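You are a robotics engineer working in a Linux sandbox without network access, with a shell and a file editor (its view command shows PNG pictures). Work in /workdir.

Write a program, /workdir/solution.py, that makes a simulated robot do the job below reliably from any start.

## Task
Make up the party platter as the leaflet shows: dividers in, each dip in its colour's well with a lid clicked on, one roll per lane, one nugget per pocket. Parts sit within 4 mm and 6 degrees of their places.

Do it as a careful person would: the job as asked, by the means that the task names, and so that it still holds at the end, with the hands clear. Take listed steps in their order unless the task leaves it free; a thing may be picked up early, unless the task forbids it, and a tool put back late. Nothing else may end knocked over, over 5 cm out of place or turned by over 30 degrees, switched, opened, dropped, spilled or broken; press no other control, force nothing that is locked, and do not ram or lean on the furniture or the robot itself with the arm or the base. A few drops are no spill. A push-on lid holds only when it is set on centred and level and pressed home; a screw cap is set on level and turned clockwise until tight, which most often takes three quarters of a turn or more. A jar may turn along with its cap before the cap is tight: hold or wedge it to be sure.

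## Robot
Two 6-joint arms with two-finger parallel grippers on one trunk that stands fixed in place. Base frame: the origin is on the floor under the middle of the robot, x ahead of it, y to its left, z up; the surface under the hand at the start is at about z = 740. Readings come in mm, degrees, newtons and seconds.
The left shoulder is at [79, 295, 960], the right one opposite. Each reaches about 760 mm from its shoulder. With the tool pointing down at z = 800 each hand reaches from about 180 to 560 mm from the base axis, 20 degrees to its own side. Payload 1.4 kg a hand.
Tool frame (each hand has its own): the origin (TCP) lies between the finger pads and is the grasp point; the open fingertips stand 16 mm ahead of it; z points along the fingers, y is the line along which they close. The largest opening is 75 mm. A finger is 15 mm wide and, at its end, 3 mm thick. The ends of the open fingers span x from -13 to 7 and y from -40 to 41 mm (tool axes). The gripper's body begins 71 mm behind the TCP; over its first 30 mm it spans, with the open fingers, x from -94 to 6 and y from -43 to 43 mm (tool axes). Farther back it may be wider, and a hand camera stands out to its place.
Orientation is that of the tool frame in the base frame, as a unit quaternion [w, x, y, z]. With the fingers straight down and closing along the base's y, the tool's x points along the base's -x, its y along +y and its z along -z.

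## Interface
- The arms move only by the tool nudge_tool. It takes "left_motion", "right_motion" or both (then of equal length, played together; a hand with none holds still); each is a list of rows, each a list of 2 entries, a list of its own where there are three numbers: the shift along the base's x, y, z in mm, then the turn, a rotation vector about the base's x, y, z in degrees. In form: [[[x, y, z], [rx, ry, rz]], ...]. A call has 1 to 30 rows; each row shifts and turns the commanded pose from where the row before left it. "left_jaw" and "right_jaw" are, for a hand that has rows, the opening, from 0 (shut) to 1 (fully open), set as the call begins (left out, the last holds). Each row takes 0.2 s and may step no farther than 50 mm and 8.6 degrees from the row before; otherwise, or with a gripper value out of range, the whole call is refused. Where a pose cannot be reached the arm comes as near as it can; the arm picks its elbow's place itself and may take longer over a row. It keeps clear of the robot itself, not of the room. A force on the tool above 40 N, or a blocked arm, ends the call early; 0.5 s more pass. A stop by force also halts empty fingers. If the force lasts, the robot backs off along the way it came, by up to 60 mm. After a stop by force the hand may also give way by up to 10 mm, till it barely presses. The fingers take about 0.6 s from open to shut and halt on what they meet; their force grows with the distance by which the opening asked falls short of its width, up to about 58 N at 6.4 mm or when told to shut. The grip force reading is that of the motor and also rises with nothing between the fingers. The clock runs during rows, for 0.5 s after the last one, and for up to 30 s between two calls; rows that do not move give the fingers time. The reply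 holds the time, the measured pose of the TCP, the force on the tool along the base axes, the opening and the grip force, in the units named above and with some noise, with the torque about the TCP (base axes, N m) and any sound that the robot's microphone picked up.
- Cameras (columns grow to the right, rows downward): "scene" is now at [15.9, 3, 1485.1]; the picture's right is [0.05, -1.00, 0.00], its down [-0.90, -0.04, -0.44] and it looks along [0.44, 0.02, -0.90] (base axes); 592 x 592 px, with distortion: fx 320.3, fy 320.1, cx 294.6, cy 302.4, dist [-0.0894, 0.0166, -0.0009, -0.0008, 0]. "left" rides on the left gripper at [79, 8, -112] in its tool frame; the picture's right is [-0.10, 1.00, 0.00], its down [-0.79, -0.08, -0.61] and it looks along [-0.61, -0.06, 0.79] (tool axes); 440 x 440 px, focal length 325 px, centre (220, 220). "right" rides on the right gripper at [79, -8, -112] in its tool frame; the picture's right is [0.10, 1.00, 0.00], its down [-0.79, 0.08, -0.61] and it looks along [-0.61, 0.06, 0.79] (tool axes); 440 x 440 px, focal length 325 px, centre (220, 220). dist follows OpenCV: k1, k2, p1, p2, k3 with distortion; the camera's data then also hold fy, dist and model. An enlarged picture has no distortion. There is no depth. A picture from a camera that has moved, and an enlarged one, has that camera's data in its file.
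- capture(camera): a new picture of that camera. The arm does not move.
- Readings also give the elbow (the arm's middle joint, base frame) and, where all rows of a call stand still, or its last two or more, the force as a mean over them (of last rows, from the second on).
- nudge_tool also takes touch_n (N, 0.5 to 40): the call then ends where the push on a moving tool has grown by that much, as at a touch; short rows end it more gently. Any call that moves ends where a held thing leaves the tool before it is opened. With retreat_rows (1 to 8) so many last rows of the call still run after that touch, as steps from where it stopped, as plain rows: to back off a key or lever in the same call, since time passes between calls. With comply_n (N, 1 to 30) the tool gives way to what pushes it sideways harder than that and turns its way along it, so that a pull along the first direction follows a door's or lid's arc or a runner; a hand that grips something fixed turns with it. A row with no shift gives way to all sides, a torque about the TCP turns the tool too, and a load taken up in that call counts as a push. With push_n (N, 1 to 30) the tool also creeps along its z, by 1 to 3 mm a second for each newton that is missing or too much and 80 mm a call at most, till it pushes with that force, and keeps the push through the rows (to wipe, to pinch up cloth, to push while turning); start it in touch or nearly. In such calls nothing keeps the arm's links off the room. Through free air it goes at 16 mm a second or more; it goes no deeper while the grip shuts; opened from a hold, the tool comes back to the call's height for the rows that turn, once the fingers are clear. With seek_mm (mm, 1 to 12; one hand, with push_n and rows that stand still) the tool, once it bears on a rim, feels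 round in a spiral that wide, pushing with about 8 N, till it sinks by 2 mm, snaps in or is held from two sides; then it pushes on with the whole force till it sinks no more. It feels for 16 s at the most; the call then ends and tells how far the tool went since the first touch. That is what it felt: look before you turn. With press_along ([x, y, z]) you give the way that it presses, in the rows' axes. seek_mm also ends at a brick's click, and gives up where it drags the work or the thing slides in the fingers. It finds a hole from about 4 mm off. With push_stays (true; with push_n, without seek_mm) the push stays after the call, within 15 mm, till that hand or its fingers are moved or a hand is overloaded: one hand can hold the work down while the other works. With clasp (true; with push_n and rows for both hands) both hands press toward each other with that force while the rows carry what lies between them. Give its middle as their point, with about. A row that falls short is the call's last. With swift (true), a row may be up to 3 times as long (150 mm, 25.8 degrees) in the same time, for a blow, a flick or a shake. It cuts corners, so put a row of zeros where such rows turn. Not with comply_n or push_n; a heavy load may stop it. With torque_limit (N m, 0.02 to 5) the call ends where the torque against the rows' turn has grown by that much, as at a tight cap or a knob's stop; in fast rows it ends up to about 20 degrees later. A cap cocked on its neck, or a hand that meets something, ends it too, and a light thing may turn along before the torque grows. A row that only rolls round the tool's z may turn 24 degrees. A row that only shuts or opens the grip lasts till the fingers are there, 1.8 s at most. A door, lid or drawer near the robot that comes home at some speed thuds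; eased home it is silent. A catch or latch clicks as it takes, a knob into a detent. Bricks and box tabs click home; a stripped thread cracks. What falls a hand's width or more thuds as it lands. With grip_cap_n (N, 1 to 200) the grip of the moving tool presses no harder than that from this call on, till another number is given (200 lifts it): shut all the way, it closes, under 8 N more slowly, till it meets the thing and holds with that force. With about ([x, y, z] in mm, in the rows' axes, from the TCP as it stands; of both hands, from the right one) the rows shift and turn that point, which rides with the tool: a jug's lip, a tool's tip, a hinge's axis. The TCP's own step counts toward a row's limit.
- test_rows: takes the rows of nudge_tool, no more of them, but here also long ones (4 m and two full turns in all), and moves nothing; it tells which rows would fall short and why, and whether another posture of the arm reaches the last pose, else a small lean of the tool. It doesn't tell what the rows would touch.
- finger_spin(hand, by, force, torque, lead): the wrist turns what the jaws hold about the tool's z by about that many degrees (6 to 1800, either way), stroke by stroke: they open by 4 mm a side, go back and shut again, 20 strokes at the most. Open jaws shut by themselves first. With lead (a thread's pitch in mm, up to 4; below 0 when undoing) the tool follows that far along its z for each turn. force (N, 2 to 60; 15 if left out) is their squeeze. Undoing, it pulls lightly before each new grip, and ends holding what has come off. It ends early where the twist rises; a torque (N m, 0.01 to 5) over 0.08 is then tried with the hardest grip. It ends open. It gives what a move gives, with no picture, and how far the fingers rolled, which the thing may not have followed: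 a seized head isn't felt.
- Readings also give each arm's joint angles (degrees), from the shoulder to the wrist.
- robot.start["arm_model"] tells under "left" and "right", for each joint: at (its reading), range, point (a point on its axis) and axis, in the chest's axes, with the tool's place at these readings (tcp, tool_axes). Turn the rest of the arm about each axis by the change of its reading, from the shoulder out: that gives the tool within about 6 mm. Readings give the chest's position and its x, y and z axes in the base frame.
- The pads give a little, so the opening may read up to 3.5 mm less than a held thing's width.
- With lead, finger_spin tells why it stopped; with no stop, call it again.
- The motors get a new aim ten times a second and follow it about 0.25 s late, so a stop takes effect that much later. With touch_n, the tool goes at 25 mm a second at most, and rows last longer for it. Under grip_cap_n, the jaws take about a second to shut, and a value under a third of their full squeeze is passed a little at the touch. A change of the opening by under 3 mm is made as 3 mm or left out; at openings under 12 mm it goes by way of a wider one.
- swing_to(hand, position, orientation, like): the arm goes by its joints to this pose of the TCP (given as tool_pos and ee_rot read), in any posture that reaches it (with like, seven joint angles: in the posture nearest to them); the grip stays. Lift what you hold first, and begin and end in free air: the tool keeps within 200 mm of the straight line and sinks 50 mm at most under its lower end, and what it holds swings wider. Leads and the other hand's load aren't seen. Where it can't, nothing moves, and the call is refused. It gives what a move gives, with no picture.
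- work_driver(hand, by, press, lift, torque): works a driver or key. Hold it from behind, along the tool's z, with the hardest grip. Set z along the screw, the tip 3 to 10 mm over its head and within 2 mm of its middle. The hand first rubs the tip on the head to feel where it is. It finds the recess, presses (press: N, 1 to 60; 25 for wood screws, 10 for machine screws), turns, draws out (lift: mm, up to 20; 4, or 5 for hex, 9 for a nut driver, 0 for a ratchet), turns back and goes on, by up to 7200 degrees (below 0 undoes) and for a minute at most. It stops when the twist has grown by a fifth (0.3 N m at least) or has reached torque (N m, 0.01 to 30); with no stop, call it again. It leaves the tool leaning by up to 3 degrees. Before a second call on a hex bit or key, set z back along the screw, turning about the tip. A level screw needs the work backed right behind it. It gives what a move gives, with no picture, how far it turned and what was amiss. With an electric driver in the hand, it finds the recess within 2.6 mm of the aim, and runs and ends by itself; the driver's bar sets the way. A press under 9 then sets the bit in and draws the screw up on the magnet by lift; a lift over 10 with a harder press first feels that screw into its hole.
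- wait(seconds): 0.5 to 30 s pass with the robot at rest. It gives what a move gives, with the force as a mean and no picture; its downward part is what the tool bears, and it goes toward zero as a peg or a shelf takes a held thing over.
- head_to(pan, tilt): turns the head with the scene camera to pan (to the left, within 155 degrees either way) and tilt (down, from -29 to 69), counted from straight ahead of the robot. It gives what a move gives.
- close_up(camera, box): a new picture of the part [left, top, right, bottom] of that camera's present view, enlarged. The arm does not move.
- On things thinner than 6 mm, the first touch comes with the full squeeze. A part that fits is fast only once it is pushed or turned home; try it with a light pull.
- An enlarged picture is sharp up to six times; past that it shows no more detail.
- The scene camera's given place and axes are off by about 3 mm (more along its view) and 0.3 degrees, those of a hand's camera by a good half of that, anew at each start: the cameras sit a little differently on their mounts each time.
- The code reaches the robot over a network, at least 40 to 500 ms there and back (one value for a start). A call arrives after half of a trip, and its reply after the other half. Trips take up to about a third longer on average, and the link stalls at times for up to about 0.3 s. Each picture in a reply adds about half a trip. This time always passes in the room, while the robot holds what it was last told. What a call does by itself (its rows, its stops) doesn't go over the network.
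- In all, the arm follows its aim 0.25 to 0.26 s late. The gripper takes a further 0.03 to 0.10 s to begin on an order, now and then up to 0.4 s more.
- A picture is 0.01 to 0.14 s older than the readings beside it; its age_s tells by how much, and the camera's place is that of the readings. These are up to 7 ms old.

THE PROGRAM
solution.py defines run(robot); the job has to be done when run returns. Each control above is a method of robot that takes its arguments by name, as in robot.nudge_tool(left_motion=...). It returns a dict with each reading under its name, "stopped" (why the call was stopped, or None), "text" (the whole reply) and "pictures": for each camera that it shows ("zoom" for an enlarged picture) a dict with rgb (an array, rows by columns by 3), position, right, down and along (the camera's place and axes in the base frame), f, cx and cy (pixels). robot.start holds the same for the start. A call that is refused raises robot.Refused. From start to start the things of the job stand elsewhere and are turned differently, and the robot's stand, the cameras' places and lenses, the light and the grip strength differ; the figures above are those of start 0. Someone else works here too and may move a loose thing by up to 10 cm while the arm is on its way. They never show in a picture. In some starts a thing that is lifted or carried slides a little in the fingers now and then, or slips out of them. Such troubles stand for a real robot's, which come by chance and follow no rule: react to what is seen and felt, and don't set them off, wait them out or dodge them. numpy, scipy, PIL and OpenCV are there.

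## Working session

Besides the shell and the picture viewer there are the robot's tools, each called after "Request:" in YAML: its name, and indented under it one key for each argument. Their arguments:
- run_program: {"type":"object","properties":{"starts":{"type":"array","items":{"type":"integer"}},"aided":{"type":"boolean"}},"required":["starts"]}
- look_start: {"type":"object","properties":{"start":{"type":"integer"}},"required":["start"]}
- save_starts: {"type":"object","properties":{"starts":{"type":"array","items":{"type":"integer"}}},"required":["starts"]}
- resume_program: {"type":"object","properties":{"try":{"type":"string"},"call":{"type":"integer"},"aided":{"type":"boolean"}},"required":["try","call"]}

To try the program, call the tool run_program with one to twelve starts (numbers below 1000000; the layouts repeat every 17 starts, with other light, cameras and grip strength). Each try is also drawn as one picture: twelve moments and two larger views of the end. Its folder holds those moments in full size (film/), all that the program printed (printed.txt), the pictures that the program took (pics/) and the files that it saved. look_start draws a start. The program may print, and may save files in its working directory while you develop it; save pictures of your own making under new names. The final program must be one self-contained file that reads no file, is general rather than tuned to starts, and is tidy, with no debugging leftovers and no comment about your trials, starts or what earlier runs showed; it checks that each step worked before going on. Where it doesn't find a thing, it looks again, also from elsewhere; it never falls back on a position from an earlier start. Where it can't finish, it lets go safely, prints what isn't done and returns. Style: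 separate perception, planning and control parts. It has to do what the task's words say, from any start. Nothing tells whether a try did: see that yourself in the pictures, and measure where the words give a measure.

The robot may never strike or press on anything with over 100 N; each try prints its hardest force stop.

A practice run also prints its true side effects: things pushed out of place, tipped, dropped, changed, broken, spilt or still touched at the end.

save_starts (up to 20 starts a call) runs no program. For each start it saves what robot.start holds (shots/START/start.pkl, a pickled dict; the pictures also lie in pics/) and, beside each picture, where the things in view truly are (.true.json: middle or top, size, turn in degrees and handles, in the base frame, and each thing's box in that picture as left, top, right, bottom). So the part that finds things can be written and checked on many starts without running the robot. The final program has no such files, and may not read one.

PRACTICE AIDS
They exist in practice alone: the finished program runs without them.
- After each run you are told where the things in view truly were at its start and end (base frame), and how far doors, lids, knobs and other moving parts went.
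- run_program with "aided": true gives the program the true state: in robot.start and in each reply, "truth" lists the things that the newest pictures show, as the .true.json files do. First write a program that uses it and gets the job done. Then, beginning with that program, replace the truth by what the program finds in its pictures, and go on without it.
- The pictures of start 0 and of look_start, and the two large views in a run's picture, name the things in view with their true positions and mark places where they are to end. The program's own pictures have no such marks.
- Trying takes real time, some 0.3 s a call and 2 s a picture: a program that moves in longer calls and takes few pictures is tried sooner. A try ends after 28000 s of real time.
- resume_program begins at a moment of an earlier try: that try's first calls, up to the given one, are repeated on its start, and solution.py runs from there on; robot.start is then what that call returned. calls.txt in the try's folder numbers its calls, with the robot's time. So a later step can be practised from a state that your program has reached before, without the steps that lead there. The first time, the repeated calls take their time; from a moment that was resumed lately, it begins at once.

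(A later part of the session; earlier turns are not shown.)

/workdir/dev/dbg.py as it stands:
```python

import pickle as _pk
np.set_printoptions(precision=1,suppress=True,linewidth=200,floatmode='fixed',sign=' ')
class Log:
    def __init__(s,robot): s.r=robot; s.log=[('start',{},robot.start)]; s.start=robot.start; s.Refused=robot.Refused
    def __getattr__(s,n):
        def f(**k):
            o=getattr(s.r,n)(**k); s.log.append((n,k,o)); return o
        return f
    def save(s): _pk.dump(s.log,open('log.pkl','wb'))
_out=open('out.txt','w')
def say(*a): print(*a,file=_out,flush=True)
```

```bash
cd /workdir; cat src/80_arm* src/90_job*
```

```text
# ======================================================================================
# Control: one arm
# ======================================================================================

class Setback(Exception):
    """A step did not go as planned; the job looks again and tries anew."""


class Arm:
    """Moves one arm to true poses, making up for its errors and for the friction in its joints."""
    STILL = [[0.0, 0.0, 0.0], [0.0, 0.0, 0.0]]
    FRICTION = np.array([0.1, 0.3, 0.1, 0.14, 0.15, 0.14])     # how far a joint's aim leads it while it turns
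    CHANCE = np.array([0.3, 0.2, 0.55, 0.55, 0.3, 0.3])        # the share of a joint's miss that will not recur
    JAMMED = 4.0

    def __init__(self, robot, hand, calibration):
        self.robot, self.hand, self.calibration = robot, hand, calibration
        self.reply, self.lead, self.heard = robot.start, np.zeros(6), ""

    @property
    def model(self):
        return self.calibration.arm(self.hand)

    @property
    def joints(self):
        """The joints' readings, refined by that of the tool's position, which is finer."""
        q = np.delete(self.reply[self.hand + "_joint angles"], 2)
        tool, *nudged = forward(self.hand, q + np.vstack([np.zeros(6), np.eye(6) / 10]))[:, :3, 3]
        J = (nudged - tool).T * 10
        return q + J.T @ np.linalg.solve(J @ J.T + 2 * np.eye(3), self.reply[self.hand + "_tool_pos"] - tool)

    @property
    def pose(self):
        return self.model.true_pose(self.joints)

    @property
    def gap(self):
        return float(self.reply[self.hand + "_finger_gap"])

    @property
    def grips(self):
        return self.gap > 1.2

    @property
    def clicked(self):
        return "snap" in self.heard or "click" in self.heard

    def call(self, rows, **options):
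        try:
            self.reply = self.robot.nudge_tool(**{self.hand + "_motion": rows}, **options)
        except self.robot.Refused as refusal:
            raise Setback(f"a move of the {self.hand} arm was refused: {refusal}") from refusal
        self.heard += str(self.reply.get("heard") or "")

    def send(self, rows, gap=None, **options):
        if gap is not None:
            options[self.hand + "_jaw"] = float(np.clip(gap / FULL_GAP, 0, 1))
        for first in range(0, len(rows), 30):
            self.call(rows[first:first + 30], **options)
            if self.reply["stopped"] or "out of reach" in self.reply["text"]:
                self.lead = np.zeros(6)
                raise Setback(f"the {self.hand} arm was stopped: {self.reply['stopped'] or 'out of reach'}")

    def follow(self, path, speed, gap=None, rest=2):
        """Takes the arm through a list of joint angles, at most `speed` mm in a row, and lets it come to rest."""
        if np.isnan(path).any():
            raise Setback(f"the {self.hand} arm does not reach")
        q, lead = self.joints, self.lead
        aims = [q + lead]
        for target in path:
            lead = lead + ramp(abs(target - q), 0.03, 0.15) * (self.FRICTION * np.sign(target - q) - lead)
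            aims += [q + lead] * (len(aims) == 1 and len(path) > 1) + [target + lead]
            q = target
        poses = [forward(self.hand, aims[0])]
        for a, b in zip(aims, aims[1:]):
            shift, turn = np.linalg.norm(difference(forward(self.hand, b), poses[-1]).reshape(2, 3), axis=1)
            count = int(max(shift, turn * 3, turn * speed / 7, abs(b - a)[2] * 7) / speed) + 1
            poses += list(forward(self.hand, np.linspace(a, b, count + 1)[1:]))
        rows = [difference(b, a).reshape(2, 3).tolist() for a, b in zip(poses, poses[1:])]
        self.send(rows + [self.STILL] * rest, gap)
        self.lead = lead + self.CHANCE * np.clip(q - self.joints, -1.5, 1.5)

    def line_to(self, goal):
        """The joint angles along a straight line to a pose."""
        model, here = self.model, self.pose
        way = difference(goal, here)
        count = int(max(norm(way[:3]) / 6, norm(way[3:]) / 2)) + 1
        return np.array([model.joints(changed(here, way * k / count)) for k in range(1, count + 1)])

    def glide(self, goal, speed=7.0, rest=2):
        self.follow(self.line_to(goal), speed, rest=rest)

    def above(self, goal, way=UP):
        return float((self.pose - goal)[:3, 3] @ way)

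    def back_off(self, goal, rest=2):
        """Rises to a pose, even if the command has sunk far beyond what the tool was pressing on."""
        for _ in range(5):
            self.glide(goal, rest=rest)
            if self.above(goal) > -8:
                return
        raise Setback(f"the {self.hand} hand does not come free")

    def come_down(self, goal, way, entry, points, tolerance):
        """Comes down on a pose in stages, each of which makes up for the miss of the one before.

        It passes the height `entry` only once some points of the tool are in line within a tolerance,
        and it stops where the tool is held up. Tells whether it got there.
        """
        for height in (15, 9, 5.5, 3.5, 3, 2.5, 2.5, 2.5, 2.5):
            self.glide(shifted(goal, way * (entry + height)), 7 if height > 10 else 3)
            off = np.cross(apply(self.pose, points) - apply(goal, points), way)
            if height < 4 and np.linalg.norm(off, axis=1).max() < tolerance:
                break
        for height in np.linspace(entry, 0, int(entry / 7) + 3)[1:]:
            for _ in range(2):
                self.glide(shifted(goal, way * height), 3)
                if self.above(goal, way) < height + (self.JAMMED if height else 1.5):
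                    break
            if self.above(goal, way) > height + self.JAMMED:
                return False
        return True

    def set_gap(self, gap):
        self.send([self.STILL] * 6, gap)

    def trim_gap(self, gap):
        """Sets the opening closely; a small change goes by way of a narrower one."""
        if 0.7 < abs(self.gap - gap) < JAW_STEP + 0.5:
            self.set_gap(gap - 2.5 * JAW_STEP)
        if abs(self.gap - gap) > 0.7:
            self.set_gap(gap)

    def shut(self, force):
        self.send([self.STILL] * 9, 0, grip_cap_n=force)

    def push_down(self, force, **options):
        self.call([self.STILL] * 10, push_n=force, press_along=[0, 0, -1], **options)
        self.lead = np.zeros(6)

    def feel_in(self):
        """Feels round for the opening on whose rim the load stands."""
        self.push_down(9, seek_mm=3.5)


# ======================================================================================
# The job
# ======================================================================================

class Job:
    ALLOWED = np.array([4.0, 6.0])     # mm and degrees off a place
    TRIES_PER_PLACE = 6

    def __init__(self, robot):
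        self.calibration = Calibration()
        self.table = Table(self.calibration)
        self.arms = {hand: Arm(robot, hand, self.calibration) for hand in SIDE}
        self.cameras = Cameras(robot, self.arms, self.table)
        self.hands = Hands(self.arms, self.table, self.cameras)
        self.steps_behind, self.setbacks, self.patience = set(), 0, 30

    # ---- looking

    def find_platter(self):
        """Gives a close view of the platter, after searching the whole table for it if need be."""
        view = self.cameras.platter()
        if self.table.sight(view):
            return view
        old = self.table.platter
        self.calibration.loosen_platter(10, 3, search_platter(self.cameras.overview()))
        self.table.carry_along(old)
        view = self.cameras.platter()
        if not self.table.sight(view):
            raise Setback("the platter is not to be seen")
        return view

    def survey(self):
        """Brings the knowledge of the table up to date, from the scene camera."""
        table = self.table
        for arm in self.arms.values():
            self.hands.park(arm)
        held = self.hands.load and self.hands.load.move.part
        if held:
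            held.pose = self.arms[self.hands.load.move.hand].pose @ self.hands.load.held
        views = [self.find_platter(), *self.cameras.sides()]
        table.forget(table.review(views, [part for part in table.parts if part is not held]))
        for kind in table.missing():
            table.search(kind, views)
        return views

    def search_closely(self, views):
        """Looks for missing parts with the hands' cameras, first where the scene camera sees least."""
        table = self.table
        spots = [(x, board[1, 3] + y) for x in (195, 640, 420) for y in (70, -70) for board in table.boards]
        for x, y in spots + [(x, table.platter[1, 3]) for x in (195, 400)]:
            left = y > table.platter[1, 3]
            if any(kind.food == left for kind in table.missing()) or table.missing() and x == 420:
                arm = self.arms["left" if left else "right"]
                view = self.hands.look_at(arm, np.array([x, y, TABLE + 15]), 0, -30 if x < 300 else 0)
                views += [view] * bool(view)
                for kind in table.missing():
                    table.search(kind, views[-1:])
        for kind in table.missing():
            table.search(kind, views, leniency=0.3)

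    def calibrate(self, arm):
        """Learns an arm's errors from views of the platter; they count only if it stayed in place."""
        for _ in range(3):
            before = copy.deepcopy(vars(self.calibration))
            centre = self.table.platter[:3, 3] + UP * 10
            bearing = np.arctan2(*(centre - shoulder(arm.hand))[1::-1]) / DEG
            views = (self.hands.look_at(arm, centre, bearing + yaw * SIDE[arm.hand], tilt, distance)
                     for yaw, tilt, distance in ((0, 0, 300), (55, 10, 250), (-50, 0, 300), (-10, -20, 300)))
            sights = sum(bool(view) and self.table.sight(view) for view in views)
            self.hands.park(arm)
            if self.table.sight(self.cameras.platter()) and sights >= 3:
                return
            vars(self.calibration).update(before)
            self.survey()
        raise Setback(f"the {arm.hand} camera does not find the platter")

    def get_ready(self):
        table = self.table
        for arm in self.arms.values():
            arm.follow(np.linspace(arm.joints, PARKED, 12)[1:], 35, FULL_GAP)
        overview = self.cameras.overview()
        self.calibration.loosen_platter(10, 3, search_platter(overview))
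        table.read_ring_colours(self.find_platter())
        table.boards, table.leaflet = search_furniture(overview, table.platter)
        for arm in self.arms.values():
            self.calibrate(arm)
        table.boards, table.leaflet = search_furniture(self.cameras.overview(), table.platter)
        table.boards = [refine_outline(view, BOARD_TOP, board) for view, board in zip(self.cameras.sides(), table.boards)]
        self.search_closely(self.survey())
        table.clips = [table.resting(DIVIDER, divider.pose)[0] for divider in table.parts_of(DIVIDER)]

    # ---- doing

    def in_place(self, place, leniency=1.0):
        """Whether a place holds its part: with a good margin at no leniency, just within the allowance at full."""
        part = self.table.occupant(place)
        limits = place.kind.near_enough + leniency * np.maximum(self.ALLOWED - place.kind.near_enough, 0)
        return bool(part) and self.table.suits(part, place) and all(self.table.miss(part, place) < limits)

    def seated(self, place):
        """Less margin will do after some tries, and once the job has gone on to a later step."""
        leniency = max(ramp(place.tries, 2, 5), 0.7 * (place.kind in self.steps_behind))
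        return self.in_place(place, leniency) and not place.balked

    def done(self, place):
        return place.clicked if place.kind is LID else self.seated(place)

    def open_places(self, kind):
        places = self.table.places_of(kind)
        if kind is LID:
            places = [place for place, well in zip(places, self.table.places_of(CUP)) if self.in_place(well)]
        return [place for place in places if not self.done(place) and place.tries < self.TRIES_PER_PLACE]

    def advance(self, places):
        """Does one thing toward filling some places; tells whether there was any."""
        place, planner = places[0], Planner(self.table, self.setbacks)
        if place.kind is LID and self.seated(place):
            lid = self.table.occupant(place)
            place.clicked = self.hands.press(lid, *planner.press(lid))
            place.balked = not place.clicked
            return True
        move = planner.next_move([place for place in places if not self.seated(place)])
        if move and self.hands.approach(move, 0.2 + 0.2 * ramp(self.setbacks, 2, 6)) and Planner(self.table).still_possible(move):
            self.carry_out(move)
        return bool(move)

    def carry_out(self, move):
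        if not move.width:
            self.hands.rake(move)
            self.search_closely(self.survey())
        elif move.place and self.seated(move.place) and not move.part.kind.food:
            move.place.tries += 1
        else:
            self.hands.take(move)
            if move.place:
                move.place.tries += 1
                move.place.balked = False
            self.deliver(move, move.goal)

    def deliver(self, move, goal):
        """Puts the load down; a lid may go home with that already."""
        self.hands.put(goal)
        if move.place and move.part.kind is LID:
            move.place.clicked = self.arms[move.hand].clicked
        self.hands.check_put(move)

    def recover(self, setback):
        print("Trying anew:", setback)
        self.setbacks += 1
        self.hands.check_load()
        views = self.survey()
        if self.hands.load:
            self.unload(self.hands.load)
        else:
            self.search_closely(views)

    def unload(self, load):
        """Takes a load on to its place if it can still get there, or else back."""
        move = load.move
        goal = move.goal if load.goal is None else self.table.platter @ load.goal
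        load.attempts += 1
        self.deliver(move, goal if load.attempts < 3 and Planner(self.table).still_reachable(move, goal) else load.origin)

    def do_step(self, kind):
        """Works on the places of one kind until all are filled, or it runs out of tries or of moves."""
        self.setbacks, setback, idle = 0, None, 0
        for _ in range(6 * kind.count + 8):
            try:
                if setback:
                    self.recover(setback)
                elif not self.open_places(kind):
                    self.survey()
                places, setback = self.open_places(kind), None
                if not places or idle == 3:
                    return
                if not self.advance(places):
                    idle += 1
                    raise Setback(f"no {kind.name} is found that can be put in")
            except Setback as error:
                setback, self.patience = error, self.patience - 1
                if not self.patience:
                    raise

    def work(self):
        self.get_ready()
        for _ in range(3):
            for kind, _ in LEAFLET_STEPS:
                if self.open_places(kind):
                    self.do_step(kind)
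                self.steps_behind.add(kind)

    def report(self):
        undone = [place for place in self.table.places
                  if not (self.done(place) or place.kind is not LID and self.in_place(place))]
        for place in undone:
            print(f"Not done: {place.kind.name} {self.table.places_of(place.kind).index(place) + 1}")
        if not undone:
            print("The platter is made up.")


def run(robot):
    job = Job(robot)
    try:
        job.work()
    except Setback as setback:
        print("Giving up:", setback)
    job.hands.leave()
    job.report()
```

```bash
cd /workdir; cat src/60_table* src/57_furn* src/70_room*
```

```text
# ======================================================================================
# Perception: what is known of the table
# ======================================================================================

def within(pose, half, points):
    return outside_box(apply(inverse(pose), points), half) < 0


# For each kind: the least score of its outline in a search, and the least share of its edges that must be found.
CONVINCING = {DIVIDER: (0.6, 0.7), CUP: (0.35, 0.45), LID: (0.35, 0.55), ROLL: (0.8, 0.6), NUGGET: (0.8, 0.78)}


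def convincing(kind, fit, leniency=0.0):
    return fit.visible >= 16 and fit.share > CONVINCING[kind][1] * (1 - leniency)


class Table:
    """The platter, the boards, the leaflet and every part that has been found."""
    MANY_POINTS = 30

    def __init__(self, calibration):
        self.calibration = calibration
        self.boards, self.leaflet, self.clips, self.parts = [], None, [], []
        self.false_leads = []      # where a part seemed to be, but a closer look did not find it
        self.places = [Place.at(kind, spot) for kind, spots in LEAFLET_STEPS for spot in spots]

    # ---- where things are

    @property
    def platter(self):
        return self.calibration.platter()

    def goal(self, place):
        return self.platter @ place.pose

    def on_platter(self, pose):
        return bool(within(self.platter, PLATTER_HALF, pose[:3, 3]))

    def on_table(self, pose):
        """The table's near edge runs just short of the boards."""
        return pose[0, 3] > min(board[0, 3] for board in self.boards) - BOARD_HALF[0] - 25

    def parts_of(self, kind):
        return [part for part in self.parts if part.kind is kind]

    def places_of(self, kind):
        return [place for place in self.places if place.kind is kind]

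    def ground(self, points):
        """The height of the table, a board or the platter at some points."""
        on_board = np.any([within(board, BOARD_HALF, points) for board in self.boards], 0)
        relief = platter_relief(apply(inverse(self.platter), points))
        return TABLE + np.where(relief > 0, relief, BOARD * on_board)

    def suits(self, part, place):
        if part.kind is CUP:
            return place is min(self.places_of(CUP), key=lambda well: abs(wrap(well.hue - part.hue)))
        return part.kind is place.kind

    def miss(self, part, place):
        """How far a part is from a place: in mm and in degrees."""
        off = inverse(self.goal(place)) @ part.pose
        turn = 0.0 if part.kind.round else abs(wrap(heading(off), 180))
        pitch = np.arcsin(min(abs(off[2, 0]), 1)) / DEG
        rise = max(off[2, 3] + abs(off[2, 0]) * DIVIDER.half[0] * (part.kind is DIVIDER), 0)
        return float(np.hypot(norm(off[:2, 3]), rise)), float(np.hypot(turn, slant(off) if part.kind.round else pitch))

    def occupant(self, place):
        """The part that lies at a place, however badly."""
        near = [part for part in self.parts_of(place.kind) if self.miss(part, place)[0] < 19]
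        return min(near, key=lambda part: self.miss(part, place)[0], default=None)

    def settled(self, part):
        return any(self.occupant(place) is part and self.suits(part, place) for place in self.places_of(part.kind))

    def blocker(self, place):
        """The part that lies at a place or reaches into it."""
        def intrudes(part):
            points = apply(inverse(self.goal(place)) @ part.pose, surface(-0.8 * part.kind.half, 0.8 * part.kind.half, 6))
            return (outside_box(points, place.kind.half, min(place.kind.half[:2])) < 0).any() and not self.settled(part)

        return self.occupant(place) or next(filter(intrudes, self.parts), None)

    def stacked(self, part, kind):
        """The lid on a cup, or the cup under a lid."""
        return next((other for other in self.parts_of(kind) if {kind, part.kind} == {CUP, LID}
                     and norm((other.centre - part.centre)[:2]) < 19), None)

    def resting(self, kind, pose):
        """The pose in which a part would lie still where it is, and the doubt about that."""
        level = frame(pose[:3, 3], rz(heading(pose)))
        for place in self.places_of(kind):
            way = self.goal(place)[:3, 3] - pose[:3, 3]
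            if norm(way[:2]) < 15:
                height, tilt = {DIVIDER: (6, [1, 3]), LID: (2, [4, 4])}.get(kind, (0.7, [2, 2]))
                return shifted(level, UP * way[2]), spread([4, 4, height], [*tilt, 8])
        sole = apply(level, circle(72) * [*kind.sole, 0])
        heights = self.ground(sole)
        plane = linprog([0, 0, 1], A_ub=-np.c_[sole[:, :2] - pose[:2, 3], np.ones(72)], b_ub=-heights,
                        bounds=[(-0.4, 0.4), (-0.4, 0.4), (None, None)]).x
        centre = np.r_[pose[:2, 3], plane[2] + kind.half[2]]
        firm = self.ground((sole + pose[:3, 3]) / 2).min() > heights.max() - 1
        height, tilt = (0.5, 25 / kind.half[0]) if firm else (1.5, 5.0)
        tipped = rot(np.arctan([plane[1], -plane[0], 0]) / DEG)
        return frame(centre, tipped @ level[:3, :3]), spread([5, 5, height], [tilt, tilt, 9])

    def propped(self, kind, pose, angle):
        """The same for a part that leans at some angle on a step beside it."""
        level = frame(pose[:3, 3], rz(heading(pose)))
        around = circle(72) * (kind.half + 9) @ level[:3, :3].T
        heights = self.ground(pose[:3, 3] + around)
        R = rot(np.cross(unit((heights - heights.mean()) @ around), UP) * angle) @ level[:3, :3]
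        return frame((*pose[:2, 3], heights.min() - (kind.hull @ R[2]).min()), R), spread([5, 5, 1.5], [6, 6, 9])

    def on_edge(self, kind, pose, angle):
        """The same for a part that has rolled onto its long edge."""
        R = rz(heading(pose)) @ rx(angle)
        return frame((*pose[:2, 3], self.ground(pose[:3, 3]) - (kind.hull @ R[2]).min()), R), spread([5, 5, 1.5], [8, 8, 9])

    # ---- the platter in a picture

    def sight(self, view):
        """Finds the platter in a view near where it is expected, and calibrates on it."""
        mask = view.covered.copy()
        for part in self.parts:
            view.cover(mask, part.corners, 1.5)
        expected, doubt = self.platter, self.calibration.doubt(view)
        wide = np.trace(doubt[:2, :2]) > 3 ** 2
        start = align_rings(view, expected) if wide and view.camera != "scene" else None
        fit = fit_platter(view, expected, doubt, mask, start, wide)
        if fit.share < 0.85 and not wide:
            looser = doubt + spread([4, 4, 0], [0, 0, 1])
            nudged = max((fit_platter(view, expected, looser, mask, shifted(expected, shift))
                          for shift in combinations((-5, 0, 5), (-5, 0, 5), [0]).T), key=lambda fit: fit.matched)
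            if nudged.matched > 1.2 * fit.matched and nudged.share > 0.7 and nudged.visible >= self.MANY_POINTS:
                self.calibration.loosen_platter(4, 1)
                fit, doubt = nudged, looser
        if fit.visible < self.MANY_POINTS or fit.share < 0.55:
            return False
        self.calibration.update(view, expected, doubt, fit)
        self.carry_along(expected)
        return True

    def sight_all(self, views):
        """Those of some views that show the platter, all placed to suit what they tell together."""
        found = [(view, inverse(self.platter) @ view.pose) for view in views if self.sight(view)]
        for view, relative in found:
            view.pose = self.platter @ relative
        return [view for view, _ in found]

    def carry_along(self, old_platter):
        for part in self.parts:
            if within(old_platter, PLATTER_HALF, part.centre):
                part.pose = self.platter @ inverse(old_platter) @ part.pose

    def read_ring_colours(self, view):
        for place in self.places_of(CUP):
            ring = circle(24) * (RING_INNER + RING_OUTER) / 2 + (*place.pose[:2, 3], RING_TOP)
            place.hue = hue_at(view, apply(self.platter, ring))

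    # ---- the parts in a picture

    def hiding(self, view, part):
        """The mask of what hides a part or looks like it."""
        lifted = part.corners[:, 2].min() > TABLE + RIM_TOP + 10
        mask, kind = (view.covered_by_robot if lifted else view.covered).copy(), part.kind
        for other in self.parts:
            nearer = view.local(other.centre)[2] < view.local(part.centre)[2] and other.corners[:, 2].max() > part.centre[2]
            alike = other.kind is kind or kind.food and (other.kind.food or other.kind is CUP)
            if other is not part and (alike or nearer) and other is not self.stacked(part, other.kind):
                view.cover(mask, other.corners, 1.5)
        for side in (-1, 1) if kind is DIVIDER else ():
            view.cover(mask, apply(self.platter, box((-3.2, -170, 0), (0, 170, RIM_TOP)) * [side, 1, 1] + [side * 125, 0, 0]))
        for well in WELLS if kind.food else ():
            view.cover(mask, apply(self.platter, circle(16) * RING_OUTER + (*well, RING_TOP)))
        return mask

    def locate(self, part, views, reach=6.0, likely=None):
        """Fits a part that lies at rest near its known pose; a likely pose stands if it fits nearly as well."""
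        masks = [(view, self.hiding(view, part)) for view in views]

        def fit_lying(lie, *how):
            fits = []
            for turn in (0, 180) if part.kind is NUGGET else (0,):
                first = fit_part(part.kind, masks, *lie(part.kind, part.pose @ frame(R=rz(turn)), *how), reach=reach)
                fits.append(fit_part(part.kind, masks, *lie(part.kind, first.pose, *how), first.pose, reach / 2))
            return max(fits, key=lambda fit: fit.share)

        best = fit_lying(self.resting)
        if part.kind is NUGGET and best.visible and best.share < 0.85 and not self.on_platter(part.pose):
            for lie, angle in ((self.propped, 14), (self.propped, 32), (self.on_edge, 60), (self.on_edge, -60)):
                fit = fit_lying(lie, angle)
                if fit.share > best.share + 0.08 and slant(fit.pose) > (8 if lie == self.propped else ON_EDGE):
                    best = fit
        if likely is None:
            return best
        kept = fit_part(part.kind, masks, likely, spread([0.7, 0.7, 0.5], [0.7, 0.7, 1.5]), reach=2.5)
        return kept if kept.matched > 0.9 * best.matched else best

    def review(self, views, parts):
        """Looks at known parts again; gives those that are plainly not where they were.

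        A hand's camera sees them at a slant, so small changes count only in the scene camera's views.
        """
        gone = []
        for part in parts:
            fits = [self.locate(part, [view], likely=part.pose) for view in views
                    if view.clear(view.project(part.corners)).any() and not self.stacked(part, LID)]
            good = [fit for fit in fits if convincing(part.kind, fit, 0.2)]
            if good:
                pose = max(good, key=lambda fit: fit.matched).pose
                if views[0].camera == "scene" or norm(pose[:3, 3] - part.centre) > 3:
                    part.pose = pose
            elif any(fit.visible >= self.MANY_POINTS for fit in fits):
                gone.append(part)
        return gone

    def forget(self, parts):
        self.parts = [part for part in self.parts if part not in parts]

    def around(self, part, distance):
        return [other for other in self.parts if other is not part and norm(other.centre - part.centre) < distance]

    def missing(self):
        return [kind for kind, _ in LEAFLET_STEPS if len(self.parts_of(kind)) < kind.count]

    def search(self, kind, views, leniency=0.0):
        """Adds the parts of a kind that some views show and that are not yet known."""
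        guesses = []
        for view in views:
            mask = view.covered.copy()
            for other in self.parts:
                if other.kind is kind or other.kind.food and kind.food:
                    view.cover(mask, other.corners)
            guesses += [(score - 0.15 * sum(norm(lead - pose[:3, 3]) < 25 for lead in self.false_leads), pose, view)
                        for score, pose in search_parts(view, kind, mask)
                        if score > CONVINCING[kind][0] * (1 - leniency) and self.on_table(pose)]
        for _, pose, view in sorted(guesses, key=lambda guess: -guess[0]):
            if len(self.parts_of(kind)) == kind.count:
                break
            drop = self.resting(kind, pose)[0][2, 3] - pose[2, 3]
            part = Part(kind, shifted(pose, (pose[:3, 3] - view.eye) * drop / (pose[2, 3] - view.eye[2])))
            if not self.taken(part):
                fit = self.locate(part, [view], 9)
                part.pose = fit.pose
                if fit.visible >= self.MANY_POINTS and convincing(kind, fit, leniency) and not self.taken(part):
                    part.hue = hue_at(view, apply(fit.pose, lathe((8, SAUCE_LEVEL), (18, SAUCE_LEVEL))))
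                    self.parts.append(part)

    def taken(self, part):
        """Whether what was found at a pose is already accounted for."""
        rivals = [other for other in self.parts if not (part.kind is LID and other.kind is CUP)]
        return any(within(other.pose, other.kind.half + 4, part.centre) for other in rivals)


def edge_strength(view):
    light = np.log(smooth(view.rgb, 0.8) + 10)
    light = np.dstack([light[..., 1], 2 * (light[..., :2] - light[..., 1:])])
    slope = np.sqrt(sum((d ** 2).sum(-1) for d in np.gradient(light, axis=(0, 1))))
    return np.where(view.covered, 0.6, ramp(slope, 0.01, 0.05))


def search_outline(view, corners, middle, reach, step, turns):
    """The pose, within a reach of another, at which a quadrangle lies best on a picture's edges."""
    outline = np.vstack([np.linspace(a, b, 16)[1:-1] for a, b in zip(corners, np.roll(corners, 1, 0))])
    places = ground_grid(middle[:2, 3] - reach, middle[:2, 3] + reach, TABLE, step).reshape(-1, 1, 3)
    turned = middle[:3, :3] @ rz(turns)
    scores = np.array([sample(view.layer(edge_strength), view.project(places + outline @ R.T)).mean(1) for R in turned])
    turn, place = np.unravel_index(scores.argmax(), scores.shape)
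    return frame(places[place, 0], turned[turn])


def refine_outline(view, corners, pose):
    return search_outline(view, corners, pose, 14, 1, np.arange(-2, 2.1, 0.5))


def search_furniture(view, platter):
    """The board on each side of the platter, and the leaflet that leans back behind it."""
    rough = [(corners, search_outline(view, corners, frame(platter[:3, 3] + offset), reach, 5, np.arange(-12, 13, 2)))
             for corners, offset, reach in ((BOARD_TOP, (0, 395, 0), (150, 105)), (BOARD_TOP, (0, -395, 0), (150, 105)),
                                            (LEAFLET[[0, 1, 4, 3]], (245, 0, 0), (135, 200)))]
    *boards, leaflet = (refine_outline(view, *found) for found in rough)
    return boards, leaflet


# ======================================================================================
# Planning: where a hand fits
# ======================================================================================

CARRY_HEIGHT = TABLE + 60      # above everything that lies on the table
HALF_TABLE = 640.0             # the hands stay within this much to either side of the middle between the boards


def finger_points(shut, opened):
    """Points on both fingers, from the pads at one opening to the backs at a wider one."""
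    points = []
    for z in (16, 13, 9, 4, -2, -9, -17, -26, -38, -52, -66):
        back = np.interp(z, (-70, -25, 2, 14, 16), (-70, -42, -16, -7, -4))
        front = np.interp(z, (11, 16), (8, 5))
        thickness = np.interp(z, (-66, -53, -30, -5, 11, 16), (24, 22, 13, 4.6, 3, 2))
        xs = np.linspace(back, front, 5)
        points += [(x, side * y, z) for x in xs for side in (-1, 1) for y in (shut / 2 + 1, opened / 2 + thickness)]
    return np.array(points)


CAMERA_POINTS = np.vstack([lathe((15, -21), (26, -5), (24, 12)), [(0, 0, -26)]])[:, ::-1] * [-1, 1, 1] + [86, 0, -129]
BODY_POINTS = np.vstack([surface((-98, -52, -104), (10, 52, -68), 14), CAMERA_POINTS,
                         lathe((38, -125), (55, -150), (75, -175), (70, -220)) - [WRIST_TO_TCP[0], 0, 0]])


def hand_points(shut, opened):
    return np.vstack([finger_points(shut, opened), BODY_POINTS])


def guarded_points(gap):
    """The edges of the boxes around a hand that the robot keeps clear of its own body."""
    boxes = [((-9, 7), gap / 2 + 3.3, (-20, 16)), ((-52, 6.5), gap / 2 + 13.8, (-51, -22)),
             ((-85, 6), gap / 2 + 24, (-68, -51)), ((-94, 6), 43, (-101, -71))]
    edges = [combinations(xs, (-y, y), np.linspace(*zs, 7)).T for xs, y, zs in boxes]
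    return np.vstack(edges + [CAMERA_POINTS])


def strain(model, tools, gap):
    """How awkward some tool poses are for an arm; infinite where it cannot take them."""
    q = model.rough_joints(tools)
    slack = np.nan_to_num(np.minimum(q - JOINT_LOW, JOINT_HIGH - q), nan=-1)
    stretch = 6 * ramp(np.nan_to_num(q[..., 2]), 62, JOINT_LOW[2]) ** 2
    cost = np.where(slack.min(-1) > 0, (ramp(slack, 14, 0) ** 2).sum(-1) + stretch, np.inf)
    near = np.isfinite(cost) & (tools[..., 0, 3] < PLATE_HIGH[0] + 200)
    points = apply(forward(model.hand, q[near]), guarded_points(gap))
    from_plate = np.linalg.norm(np.maximum(np.maximum(PLATE_LOW - points, points - PLATE_HIGH), 0), axis=-1)
    from_arm = np.linalg.norm((points - shoulder(model.hand))[..., :2], axis=-1) - 62
    room = np.minimum(from_plate, from_arm).min(-1, initial=np.inf)
    cost[near] += np.where(room > 7.5, ramp(room, 20, 7.5) ** 2, np.inf)
    return cost


class Room:
    """A map of how high things reach, in cells of one mm."""
    LOW, HIGH = np.array([60, -760]), np.array([1000, 760])

    def __init__(self, table, without=None):
        self.cells = np.full(self.HIGH - self.LOW, TABLE, np.float32)
        self.widened = {}
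        for board in table.boards:
            self.add(apply(board, box((*-BOARD_HALF, 0), (*BOARD_HALF, BOARD))))
        middle = np.mean([board[1, 3] for board in table.boards])
        for side in (-1, 1):
            self.fence(middle + side * HALF_TABLE, side)
        for clip in table.clips:
            self.add(apply(clip, CLIP_RAIL))
        self.add_relief(table.platter, block([*PLATTER_HALF, 0]), platter_relief)
        self.add_relief(table.leaflet, LEAFLET, lambda points: np.interp(points[..., 0], *LEAFLET[:3, ::2].T, 0, 0)
                        * (abs(points[..., 1]) < LEAFLET[:, 1].max()))
        for part in table.parts:
            if part is not without:
                self.add(part.corners)

    def window(self, points):
        low, high = (np.clip(v[:2], self.LOW, self.HIGH).astype(int) for v in (points.min(0) - 2, points.max(0) + 3))
        (a, b), (c, d) = low - self.LOW, high - self.LOW
        return self.cells[a:c, b:d], low, high

    def add(self, corners):
        cells, low, _ = self.window(corners)
        if cells.size:
            body = np.zeros(cells.shape, np.float32)
            outline = cv2.convexHull((corners[:, 1::-1] - low[::-1]).astype(np.float32))[:, 0]
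            fill(body, outline, float(corners[:, 2].max()))
            np.maximum(cells, body, out=cells)

    def fence(self, y, side):
        """Bars everything to one side of a line."""
        self.cells[:, (np.arange(self.LOW[1], self.HIGH[1]) - y) * side > 0] = 2 * TABLE

    def add_relief(self, pose, corners, relief):
        cells, low, high = self.window(apply(pose, corners))
        points = apply(inverse(pose), ground_grid(low + 0.5, high, TABLE, 1))
        np.maximum(cells, TABLE + relief(points).astype(np.float32), out=cells)

    def height(self, points, margin):
        """The highest thing within a margin of each point."""
        if margin not in self.widened:
            disc = cv2.getStructuringElement(cv2.MORPH_ELLIPSE if margin < 6 else cv2.MORPH_RECT, (2 * margin + 1,) * 2)
            self.widened[margin] = cv2.dilate(self.cells, disc)
        at = (np.clip(points[..., :2], self.LOW, self.HIGH - 1) - self.LOW).astype(int)
        return self.widened[margin][at[..., 0], at[..., 1]]

    def clearance(self, poses, points, margin):
        """How far a body stays above everything, at each of some poses."""
        points = apply(poses, points)
        return (points[..., 2] - self.height(points, margin)).min(-1)


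def way_out(tool):
    """The line along which open fingers come and go: upward, clear of the plate, and along their pads."""
    closing = tool[..., :3, 1]
    wish = UP + [0.6, 0, 0] * ramp(apply(tool, [[0, 0, FINGER_TIP]])[..., 0] - PLATE_HIGH[0], 45, 20)
    return unit(wish - closing * (closing * wish).sum(-1, keepdims=True))


def hovering(tool, foot):
    """The pose on the way out at which a part's foot has risen to the carrying height."""
    way = way_out(tool)
    return shifted(tool, way * np.maximum(CARRY_HEIGHT - foot, 30) / way[..., 2:])


def route(model, room, start, end, points, gap):
    """Joint angles that lead from one posture to another with the hand's points in free air."""
    ends = model.rough_pose(np.array([start, end]))
    count = int(max(norm(difference(*ends)[:3]) / 22, abs(end - start).max() / 5)) + 3
    t = np.linspace(0, 1, count)[:, None]
    direct = model.rough_pose(start + (end - start) * t)
    lowest = apply(direct, points)[..., 2].min(1, keepdims=True)
    floor, bulge = min(lowest[0, 0], lowest[-1, 0]), np.minimum(1.4 * np.sin(np.pi * t), 1)
    inward = (shoulder(model.hand) + [290, 0, 0] - direct[:, :3, 3]) * [1, 1, 0]
    for rise, pull in ((0, 0), (0, 0.15), (35, 0), (35, 0.3), (90, 0), (90, 0.4), (90, 0.8), (160, 0.8)):
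        tools = shifted(direct, UP * np.maximum(floor + rise * bulge - lowest, 0) + pull * bulge * inward)
        if np.isfinite(strain(model, tools[1:-1], gap)).all():
            clearance = room.clearance(tools, points, 12)
            if clearance.min() >= min(6, clearance[0], clearance[-1]):
                return model.rough_joints(tools)[1:]
    return None


def lookout(model, room, target, yaw, tilt=0.0, distance=280.0):
    """A tool pose, as near to the wish as may be, from which the hand's camera sees a point past the fingers."""
    turn, nod, lean, farther = combinations(range(-60, 61, 10), range(-40, 31, 10), (-20, 0, 20), (-0.25, 0, 0.25, 0.5))
    R = pointing(yaw + turn, tilt + nod, lean)
    ahead = model.mount[:3, 3] + np.outer(distance * (1 + farther), model.mount[:3, :3] @ [0, -0.17, 1])
    tools = frame(target - (R @ ahead[..., None])[..., 0], R)
    cost = (turn / 30) ** 2 + (nod / 25) ** 2 + (lean / 20) ** 2 + (farther / 0.25) ** 2 + 2 * strain(model, tools, FULL_GAP)
    points = hand_points(FULL_GAP, FULL_GAP)
    cost[(room.clearance(tools, points, 25) < 20) | (apply(tools, points)[..., 2].min(1) < CARRY_HEIGHT)] = np.inf
    return tools[cost.argmin()] if np.isfinite(cost.min()) else None
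```

```bash
cd /workdir/dev; cat y3.py; python3 y3.py 035 | tail -70; cat ed.py; cat ../build.sh
```

```text
from r import *
import glob
res={}
for run in sys.argv[1:]:
  for d in sorted(glob.glob('/workdir/runs/%s*'%run)):
    R=Run(d.split('/')[-1]); cap={}; last={}
    for i,(n,k,o) in enumerate(R.log):
        if n!='nudge_tool' or not isinstance(o,dict): continue
        h='left' if 'left_motion' in k else 'right'
        if 'grip_cap_n' in k: cap[h]=k['grip_cap_n']
        elif h+'_jaw' in k and cap.get(h):
            c=cap.pop(h); g=k[h+'_jaw']*75; prev=last[h]
            if prev[h+'_finger_gap']>5 and c<9:
                m=max(v for v in R.views if v<i); _,cam,st,cov,parts,replies=R.views[m]
                cal=Calibration(); cal.state=st.copy(); T=Table(cal); T.boards=R.dev['world'][0]
                a=Arm(FakeRobot(prev),h,cal)
                if T.on_platter(a.pose):
                    tips=np.vstack([finger_points(x,x+2) for x in np.arange(a.gap,g+1,2)]); P=apply(a.pose,tips)
                    res.setdefault('roll' if c<5 else 'nugget',[]).append(((P[:,2]-T.ground(P)).min(),P[:,2].min()-TABLE-RIB_TOP,g-o[h+'_finger_gap'],d[-12:],i))
        last[h]=o
for k,v in res.items():
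    A=np.array([x[:3] for x in v]); print(k,len(A),'clear',np.percentile(A[:,0],[0,2,5,10,25,50,75,95]).round(1),'above rib top',np.percentile(A[:,1],[0,2,5,10,25,50,75,95]).round(1))
    for x in sorted(v)[:10]+[x for x in v if x[2]>1.5]: print('   %.1f %.1f short %.1f'%x[:3],*x[3:])
roll 65 clear [-2.2  0.5  0.8  0.9  1.1  1.9  2.8  4.4] above rib top [ 0.4  0.6  0.8  0.9  1.1  1.9  2.8  4.8]
   -2.2 1.2 short -0.4 /035_start75 465
   0.4 0.4 short 0.2 /035_start75 392
   0.8 0.7 short -0.3 /035_start68 345
   0.8 0.8 short 6.2 /035_start66 434
   0.9 0.9 short 0.4 /035_start76 388
   0.9 0.9 short 0.1 /035_start67 477
   0.9 0.9 short -0.3 /035_start71 518
   0.9 0.9 short 0.5 /035_start62 382
   0.9 0.9 short -0.3 /035_start67 377
   0.9 0.9 short 0.1 /035_start71 639
   0.8 0.8 short 6.2 /035_start66 434
nugget 111 clear [-0.1  0.4  0.8  1.0  1.2  1.8  2.5  3.7] above rib top [-3.6 -1.9  0.0  0.8  1.1  1.7  2.4  3.7]
   -0.1 -0.1 short 0.5 /035_start67 643
   0.2 0.1 short 0.0 /035_start67 507
   0.3 0.3 short 0.2 /035_start64 691
   0.8 0.8 short 0.0 /035_start68 846
   0.8 0.8 short -0.4 /035_start66 639
   0.8 3.6 short 0.2 /035_start75 665
   0.8 0.8 short -0.1 /035_start64 506
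   0.9 0.8 short -0.5 /035_start75 715
   0.9 0.9 short 0.0 /035_start62 486
   0.9 0.9 short 0.0 /035_start65 653
def sub(f,a,b,c=1):
    import glob
    f=glob.glob('/workdir/src/%s*'%f)[0] if '/' not in f else f
    s=open(f).read(); assert a in s,(f,a); open(f,'w').write(s.replace(a,b,c))
#!/bin/bash
# build.sh -> lib.py (all of src) ; build.sh dev/x.py -> solution.py = lib + dev/dbg.py + x ; build.sh final -> solution.py = lib
cd /workdir; cat src/*.py > lib.py
if [ "$1" = final ]; then cp lib.py solution.py; elif [ -n "$1" ]; then cat lib.py dev/dbg.py "$@" > solution.py; fi
```

```bash
cd /workdir; ls -t dev | head -120 | tr '\n' ' '; echo; ls runs | wc -l; ls runs/035_start66; grep -l "grip_cap_n" dev/*.py; cat dev/x9.py; ls *.md *.txt 2>/dev/null
```

```text
y5.py y4.py y3.py x9.py x6.py y1.py y2.py x8.py slips2.py e4.py x7.py trace.py e3.py e2.py e1.py slips.py x5.py x3c.py x3b.py x4.py x3a.py x3.py x2.py x1.py f8.py f7.py f6.py f5.py f4.py f3.py f2.py f1.py st.py p9.py e.py p5.py p8.py p7.py p6.py d5.py d4.py d1.py p4.py p3.py d2.py c5.py c4.py c3.py c2.py c1.py v.py u.sh p2.py n10.py n9.py n8.py n7.py n6.py n5.py n4.py n3.py n2.py n1.py h5.py h4.py h3.py h2.py h1.py s.sh d3.py w2.py e23.py w.py e22.py c8.py c7.py c6.py e21.py l.py ed.py a8.py a7.py a1.py a6.py a5.py a4.py e20.py a3.py a2.py r.py t11.py v2.py v1.py p1.py ds.py mk.py x0.py t10.py t9.py dbg.py t8.py t7.py t6.py t1.py t5.py t4.py t3.py t2.py data.py mont.py trk.py vis.py kin.py 
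119
calls.txt
dev.pkl
film
film.png
log.pkl
out.txt
pics
printed.txt
solution.py
dev/x1.py
dev/x2.py
dev/x3.py
dev/x4.py
dev/x6.py
dev/x9.py
dev/y3.py
import glob,sys,pickle,numpy as np
for run in sys.argv[1:]:
  for d in sorted(glob.glob('/workdir/runs/%s*'%run)):
    L=pickle.load(open(d+'/log.pkl','rb')); last={}; t=0; out=[]
    for i,(name,k,o) in enumerate(L):
        if not isinstance(o,dict): continue
        if name=='nudge_tool' and k.get('grip_cap_n') in (4,1.6,2.5):
            h='left' if 'left_motion' in k else 'right'
            nxt=[x[2] for x in L[i+1:i+9] if isinstance(x[2],dict) and x[0]=='nudge_tool' and h+'_jaw' not in x[1]][:3]
            out.append('%.1fs %.0f>%.1f/%.1f>%s'%(o['t']-t,last[h],o[h+'_finger_gap'],o[h+'_finger_force'],','.join('%.1f'%x[h+'_finger_gap'] for x in nxt)))
        t=o.get('t',t)
        for h in('left','right'):
            if h+'_finger_gap' in o: last[h]=o[h+'_finger_gap']
    print(d[-7:],' | '.join(out))
out.txt
```

```bash
cd /workdir; cat dev/x1.py dev/x2.py dev/x3.py dev/x4.py dev/x6.py
```

```text
def run(robot):
    job=Job(robot); job.get_ready(); T=job.table; H=job.hands
    plans=[(ROLL,('cap',3)),(ROLL,('cap',2)),(ROLL,('cap',1)),(ROLL,('pos',24.5)),(ROLL,('cap',4)),(NUGGET,('cap',3)),(NUGGET,('cap',2))]
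    used=[]
    for kind,(how,v) in plans:
        P=Planner(T); place=T.places_of(kind)[3 if kind is ROLL else 5]
        ms=[m for m in (P.direct(p,p.pose,p.pose,6) for p in T.parts_of(kind) if p not in used) if m]
        if not ms: continue
        m=min(ms,key=lambda m:m.cost); used.append(m.part); arm=job.arms[m.hand]; part=m.part
        try:
            H.approach(m); Planner(T).still_possible(m)
            tool,tips=part.pose@m.grip,[[0,0,FINGER_TIP]]
            arm.set_gap(m.pick_gap)
            arm.come_down(tool,way_out(tool),part.corners[:,2].max()-apply(tool,tips)[0,2],tips,2)
            out=[]
            for rep in range(12):
                def go(rows,gap,**k):
                    if gap is not None: k[arm.hand+'_jaw']=gap/75
                    t=arm.reply['t']; arm.call([arm.STILL]*rows,**k)
                    return '%.1f/%.1f%s'%(arm.gap,arm.reply[arm.hand+'_finger_force'],'!' if arm.reply['stopped'] else '')
                if how=='cap': a=go(9,0,grip_cap_n=v)
                else: a=go(4,30,grip_cap_n=200)
                b=go(6,None if how=='cap' else v)
                out.append(a+'>'+b)
                go(5,m.pick_gap+(rep%4)*0.6-0.9)
            say(kind.name,how,v,m.hand,' '.join(out))
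            arm.back_off(hovering(tool,part.corners[:,2].min()))
        except Setback as e: say('setback',e)
def run(robot):
    job=Job(robot); job.get_ready(); T=job.table; H=job.hands
    plans=[(ROLL,[(30,25.2,200)]*16),(ROLL,[(36,25.2,200)]*16),(ROLL,[(28.7,25.2,200)]*16),(ROLL,[(30,25.2,4)]*16),
           (ROLL,[(30,v,200) for v in np.repeat([24,23.5,23,22.5,22,21.5,21],2)]),
           (NUGGET,[(45,0,c) for c in (2,10,2,15,2,25,2,40,2,200,2)]),(CUP,[(60,0,c) for c in (4,15,4,25,4,40,4,200,4)]),(LID,[(66,0,c) for c in (4,15,4,25,4,40,4,200,4)])]
    used=[]
    for kind,seq in plans:
        P=Planner(T)
        ms=[m for m in (P.direct(p,p.pose,p.pose,6) for p in T.parts_of(kind) if p not in used) if m]
        if not ms: continue
        m=min(ms,key=lambda m:m.cost); used.append(m.part); arm=job.arms[m.hand]; part=m.part
        try:
            H.approach(m); Planner(T).still_possible(m)
            tool,tips=part.pose@m.grip,[[0,0,FINGER_TIP]]
            arm.set_gap(m.pick_gap)
            arm.come_down(tool,way_out(tool),part.corners[:,2].max()-apply(tool,tips)[0,2],tips,2)
            out=[]
            def go(rows,gap,**k):
                if gap is not None: k[arm.hand+'_jaw']=gap/75
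                arm.call([arm.STILL]*rows,**k)
                return '%.1f/%.1f%s'%(arm.gap,arm.reply[arm.hand+'_finger_force'],'!' if arm.reply['stopped'] else '')
            for a,b,cap in seq:
                x=go(4,a,grip_cap_n=cap); y=go(6 if b else 9,b); 
                out.append(x.split('/')[0]+'>'+y+('>'+go(2,None) if '!' in y else ''))
                if kind is ROLL: go(3,m.pick_gap)
            go(5,m.pick_gap)
            say(kind.name,seq[0],m.hand,' '.join(out))
            arm.back_off(hovering(tool,part.corners[:,2].min()))
        except Setback as e: say('setback',e)
def run(robot):
    job=Job(robot); job.get_ready(); T=job.table; H=job.hands
    ways=[(1,),(2,),(4,),(1,3),(1.5,)]; used=[]; rng=np.random.default_rng(1)
    for _ in range(6):
        P=Planner(T)
        ms=[m for m in (P.direct(p,p.pose,p.pose,9) for p in T.parts_of(ROLL) if p not in used) if m]
        if not ms: continue
        m=min(ms,key=lambda m:m.cost); used.append(m.part); arm=job.arms[m.hand]; part=m.part
        try:
            H.approach(m); Planner(T).still_possible(m)
            tool,tips=part.pose@m.grip,[[0,0,FINGER_TIP]]
            arm.set_gap(m.pick_gap)
            arm.come_down(tool,way_out(tool),part.corners[:,2].max()-apply(tool,tips)[0,2],tips,2)
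            def go(rows,gap,**k):
                if gap is not None: k[arm.hand+'_jaw']=gap/75
                arm.call([arm.STILL]*rows,**k)
                return arm.gap,arm.reply[arm.hand+'_finger_force'],int(bool(arm.reply['stopped']))
            for rep in range(150):
                w=ways[rng.integers(len(ways))]; g=arm.gap
                r=[go(8 if i==0 else 5,0,grip_cap_n=c) for i,c in enumerate(w)]
                say('R',len(used),rep,'>'.join(map(str,w)),g,*[v for x in r for v in x])
                if r[-1][0]<14: break
                go(2,rng.uniform(32,40))
            go(5,m.pick_gap)
            arm.back_off(hovering(tool,part.corners[:,2].min()))
        except Setback as e: say('setback',e)
def run(robot):
    job=Job(robot); job.get_ready(); T=job.table; H=job.hands
    used=[]; rng=np.random.default_rng(2); arm=job.arms['left']; sg=[1]
    def go(rows,gap,moving=False,**k):
        if gap is not None: k[arm.hand+'_jaw']=gap/75
        t=arm.reply['t']; sg[0]*=-1
        arm.call([[[0,0,0],[0,0,0.06*sg[0]]]]*rows if moving else [arm.STILL]*rows,**k)
        return '%.1f:%.1f/%.1f%s'%(arm.reply['t']-t,arm.gap,arm.reply[arm.hand+'_finger_force'],'!' if arm.reply['stopped'] else '')
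    for cap in (1,4,7,200):
        for n in (1,2,3):
            go(4,75,grip_cap_n=200); say('free',cap,n,go(n,0,True,grip_cap_n=cap),go(1,None,True),go(1,None,True),go(1,None,True))
    for k in range(5):
        P=Planner(T)
        ms=[m for m in (P.direct(p,p.pose,p.pose,9) for p in T.parts_of(ROLL) if p not in used) if m]
        if not ms: continue
        m=min(ms,key=lambda m:m.cost); used.append(m.part); arm=job.arms[m.hand]; part=m.part
        try:
            H.approach(m); Planner(T).still_possible(m)
            tool,tips=part.pose@m.grip,[[0,0,FINGER_TIP]]
            arm.set_gap(m.pick_gap)
            arm.come_down(tool,way_out(tool),part.corners[:,2].max()-apply(tool,tips)[0,2],tips,2)
            out=[]
            if k<3:
                a=(26.6,26.1,25.6)[k]
                for rep in range(70):
                    go(2,rng.uniform(31,40),grip_cap_n=200); out.append(go(6,a).split(':')[1])
                say('pos',a,' '.join(out))
            else:
                for rep in range(15):
                    go(2,36,grip_cap_n=200)
                    say('course',k,go(1+rep%3,(24.5,0)[k-3],True,grip_cap_n=(200,2)[k-3]),go(1,None,True),go(1,None,True),go(1,None,True))
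            go(5,m.pick_gap)
            arm.back_off(hovering(tool,part.corners[:,2].min()))
        except Setback as e: say('setback',e)
import glob,sys,re,pickle,numpy as np,collections,cv2
pts=[]
for run in sys.argv[1:]:
  for d in sorted(glob.glob('/workdir/runs/%s*'%run)):
    L=pickle.load(open(d+'/log.pkl','rb')); last={}
    for name,k,o in L:
        if not isinstance(o,dict): continue
        if name=='nudge_tool' and k.get('grip_cap_n') in (4,1.6,2.5):
            h='left' if 'left_motion' in k else 'right'
            pts.append((last[h],o[h+'_finger_gap'],o[h+'_finger_force']))
        for h in('left','right'):
            if h+'_finger_gap' in o: last[h]=o[h+'_finger_gap']
P=np.array(pts); print(len(P))
for s in np.unique(P[:,0].round(1)):
    Q=P[P[:,0].round(1)==s]; print(s,len(Q),np.sort(Q[:,1]).tolist() if len(Q)<25 else np.percentile(Q[:,1],range(0,101,10)).round(1))
```

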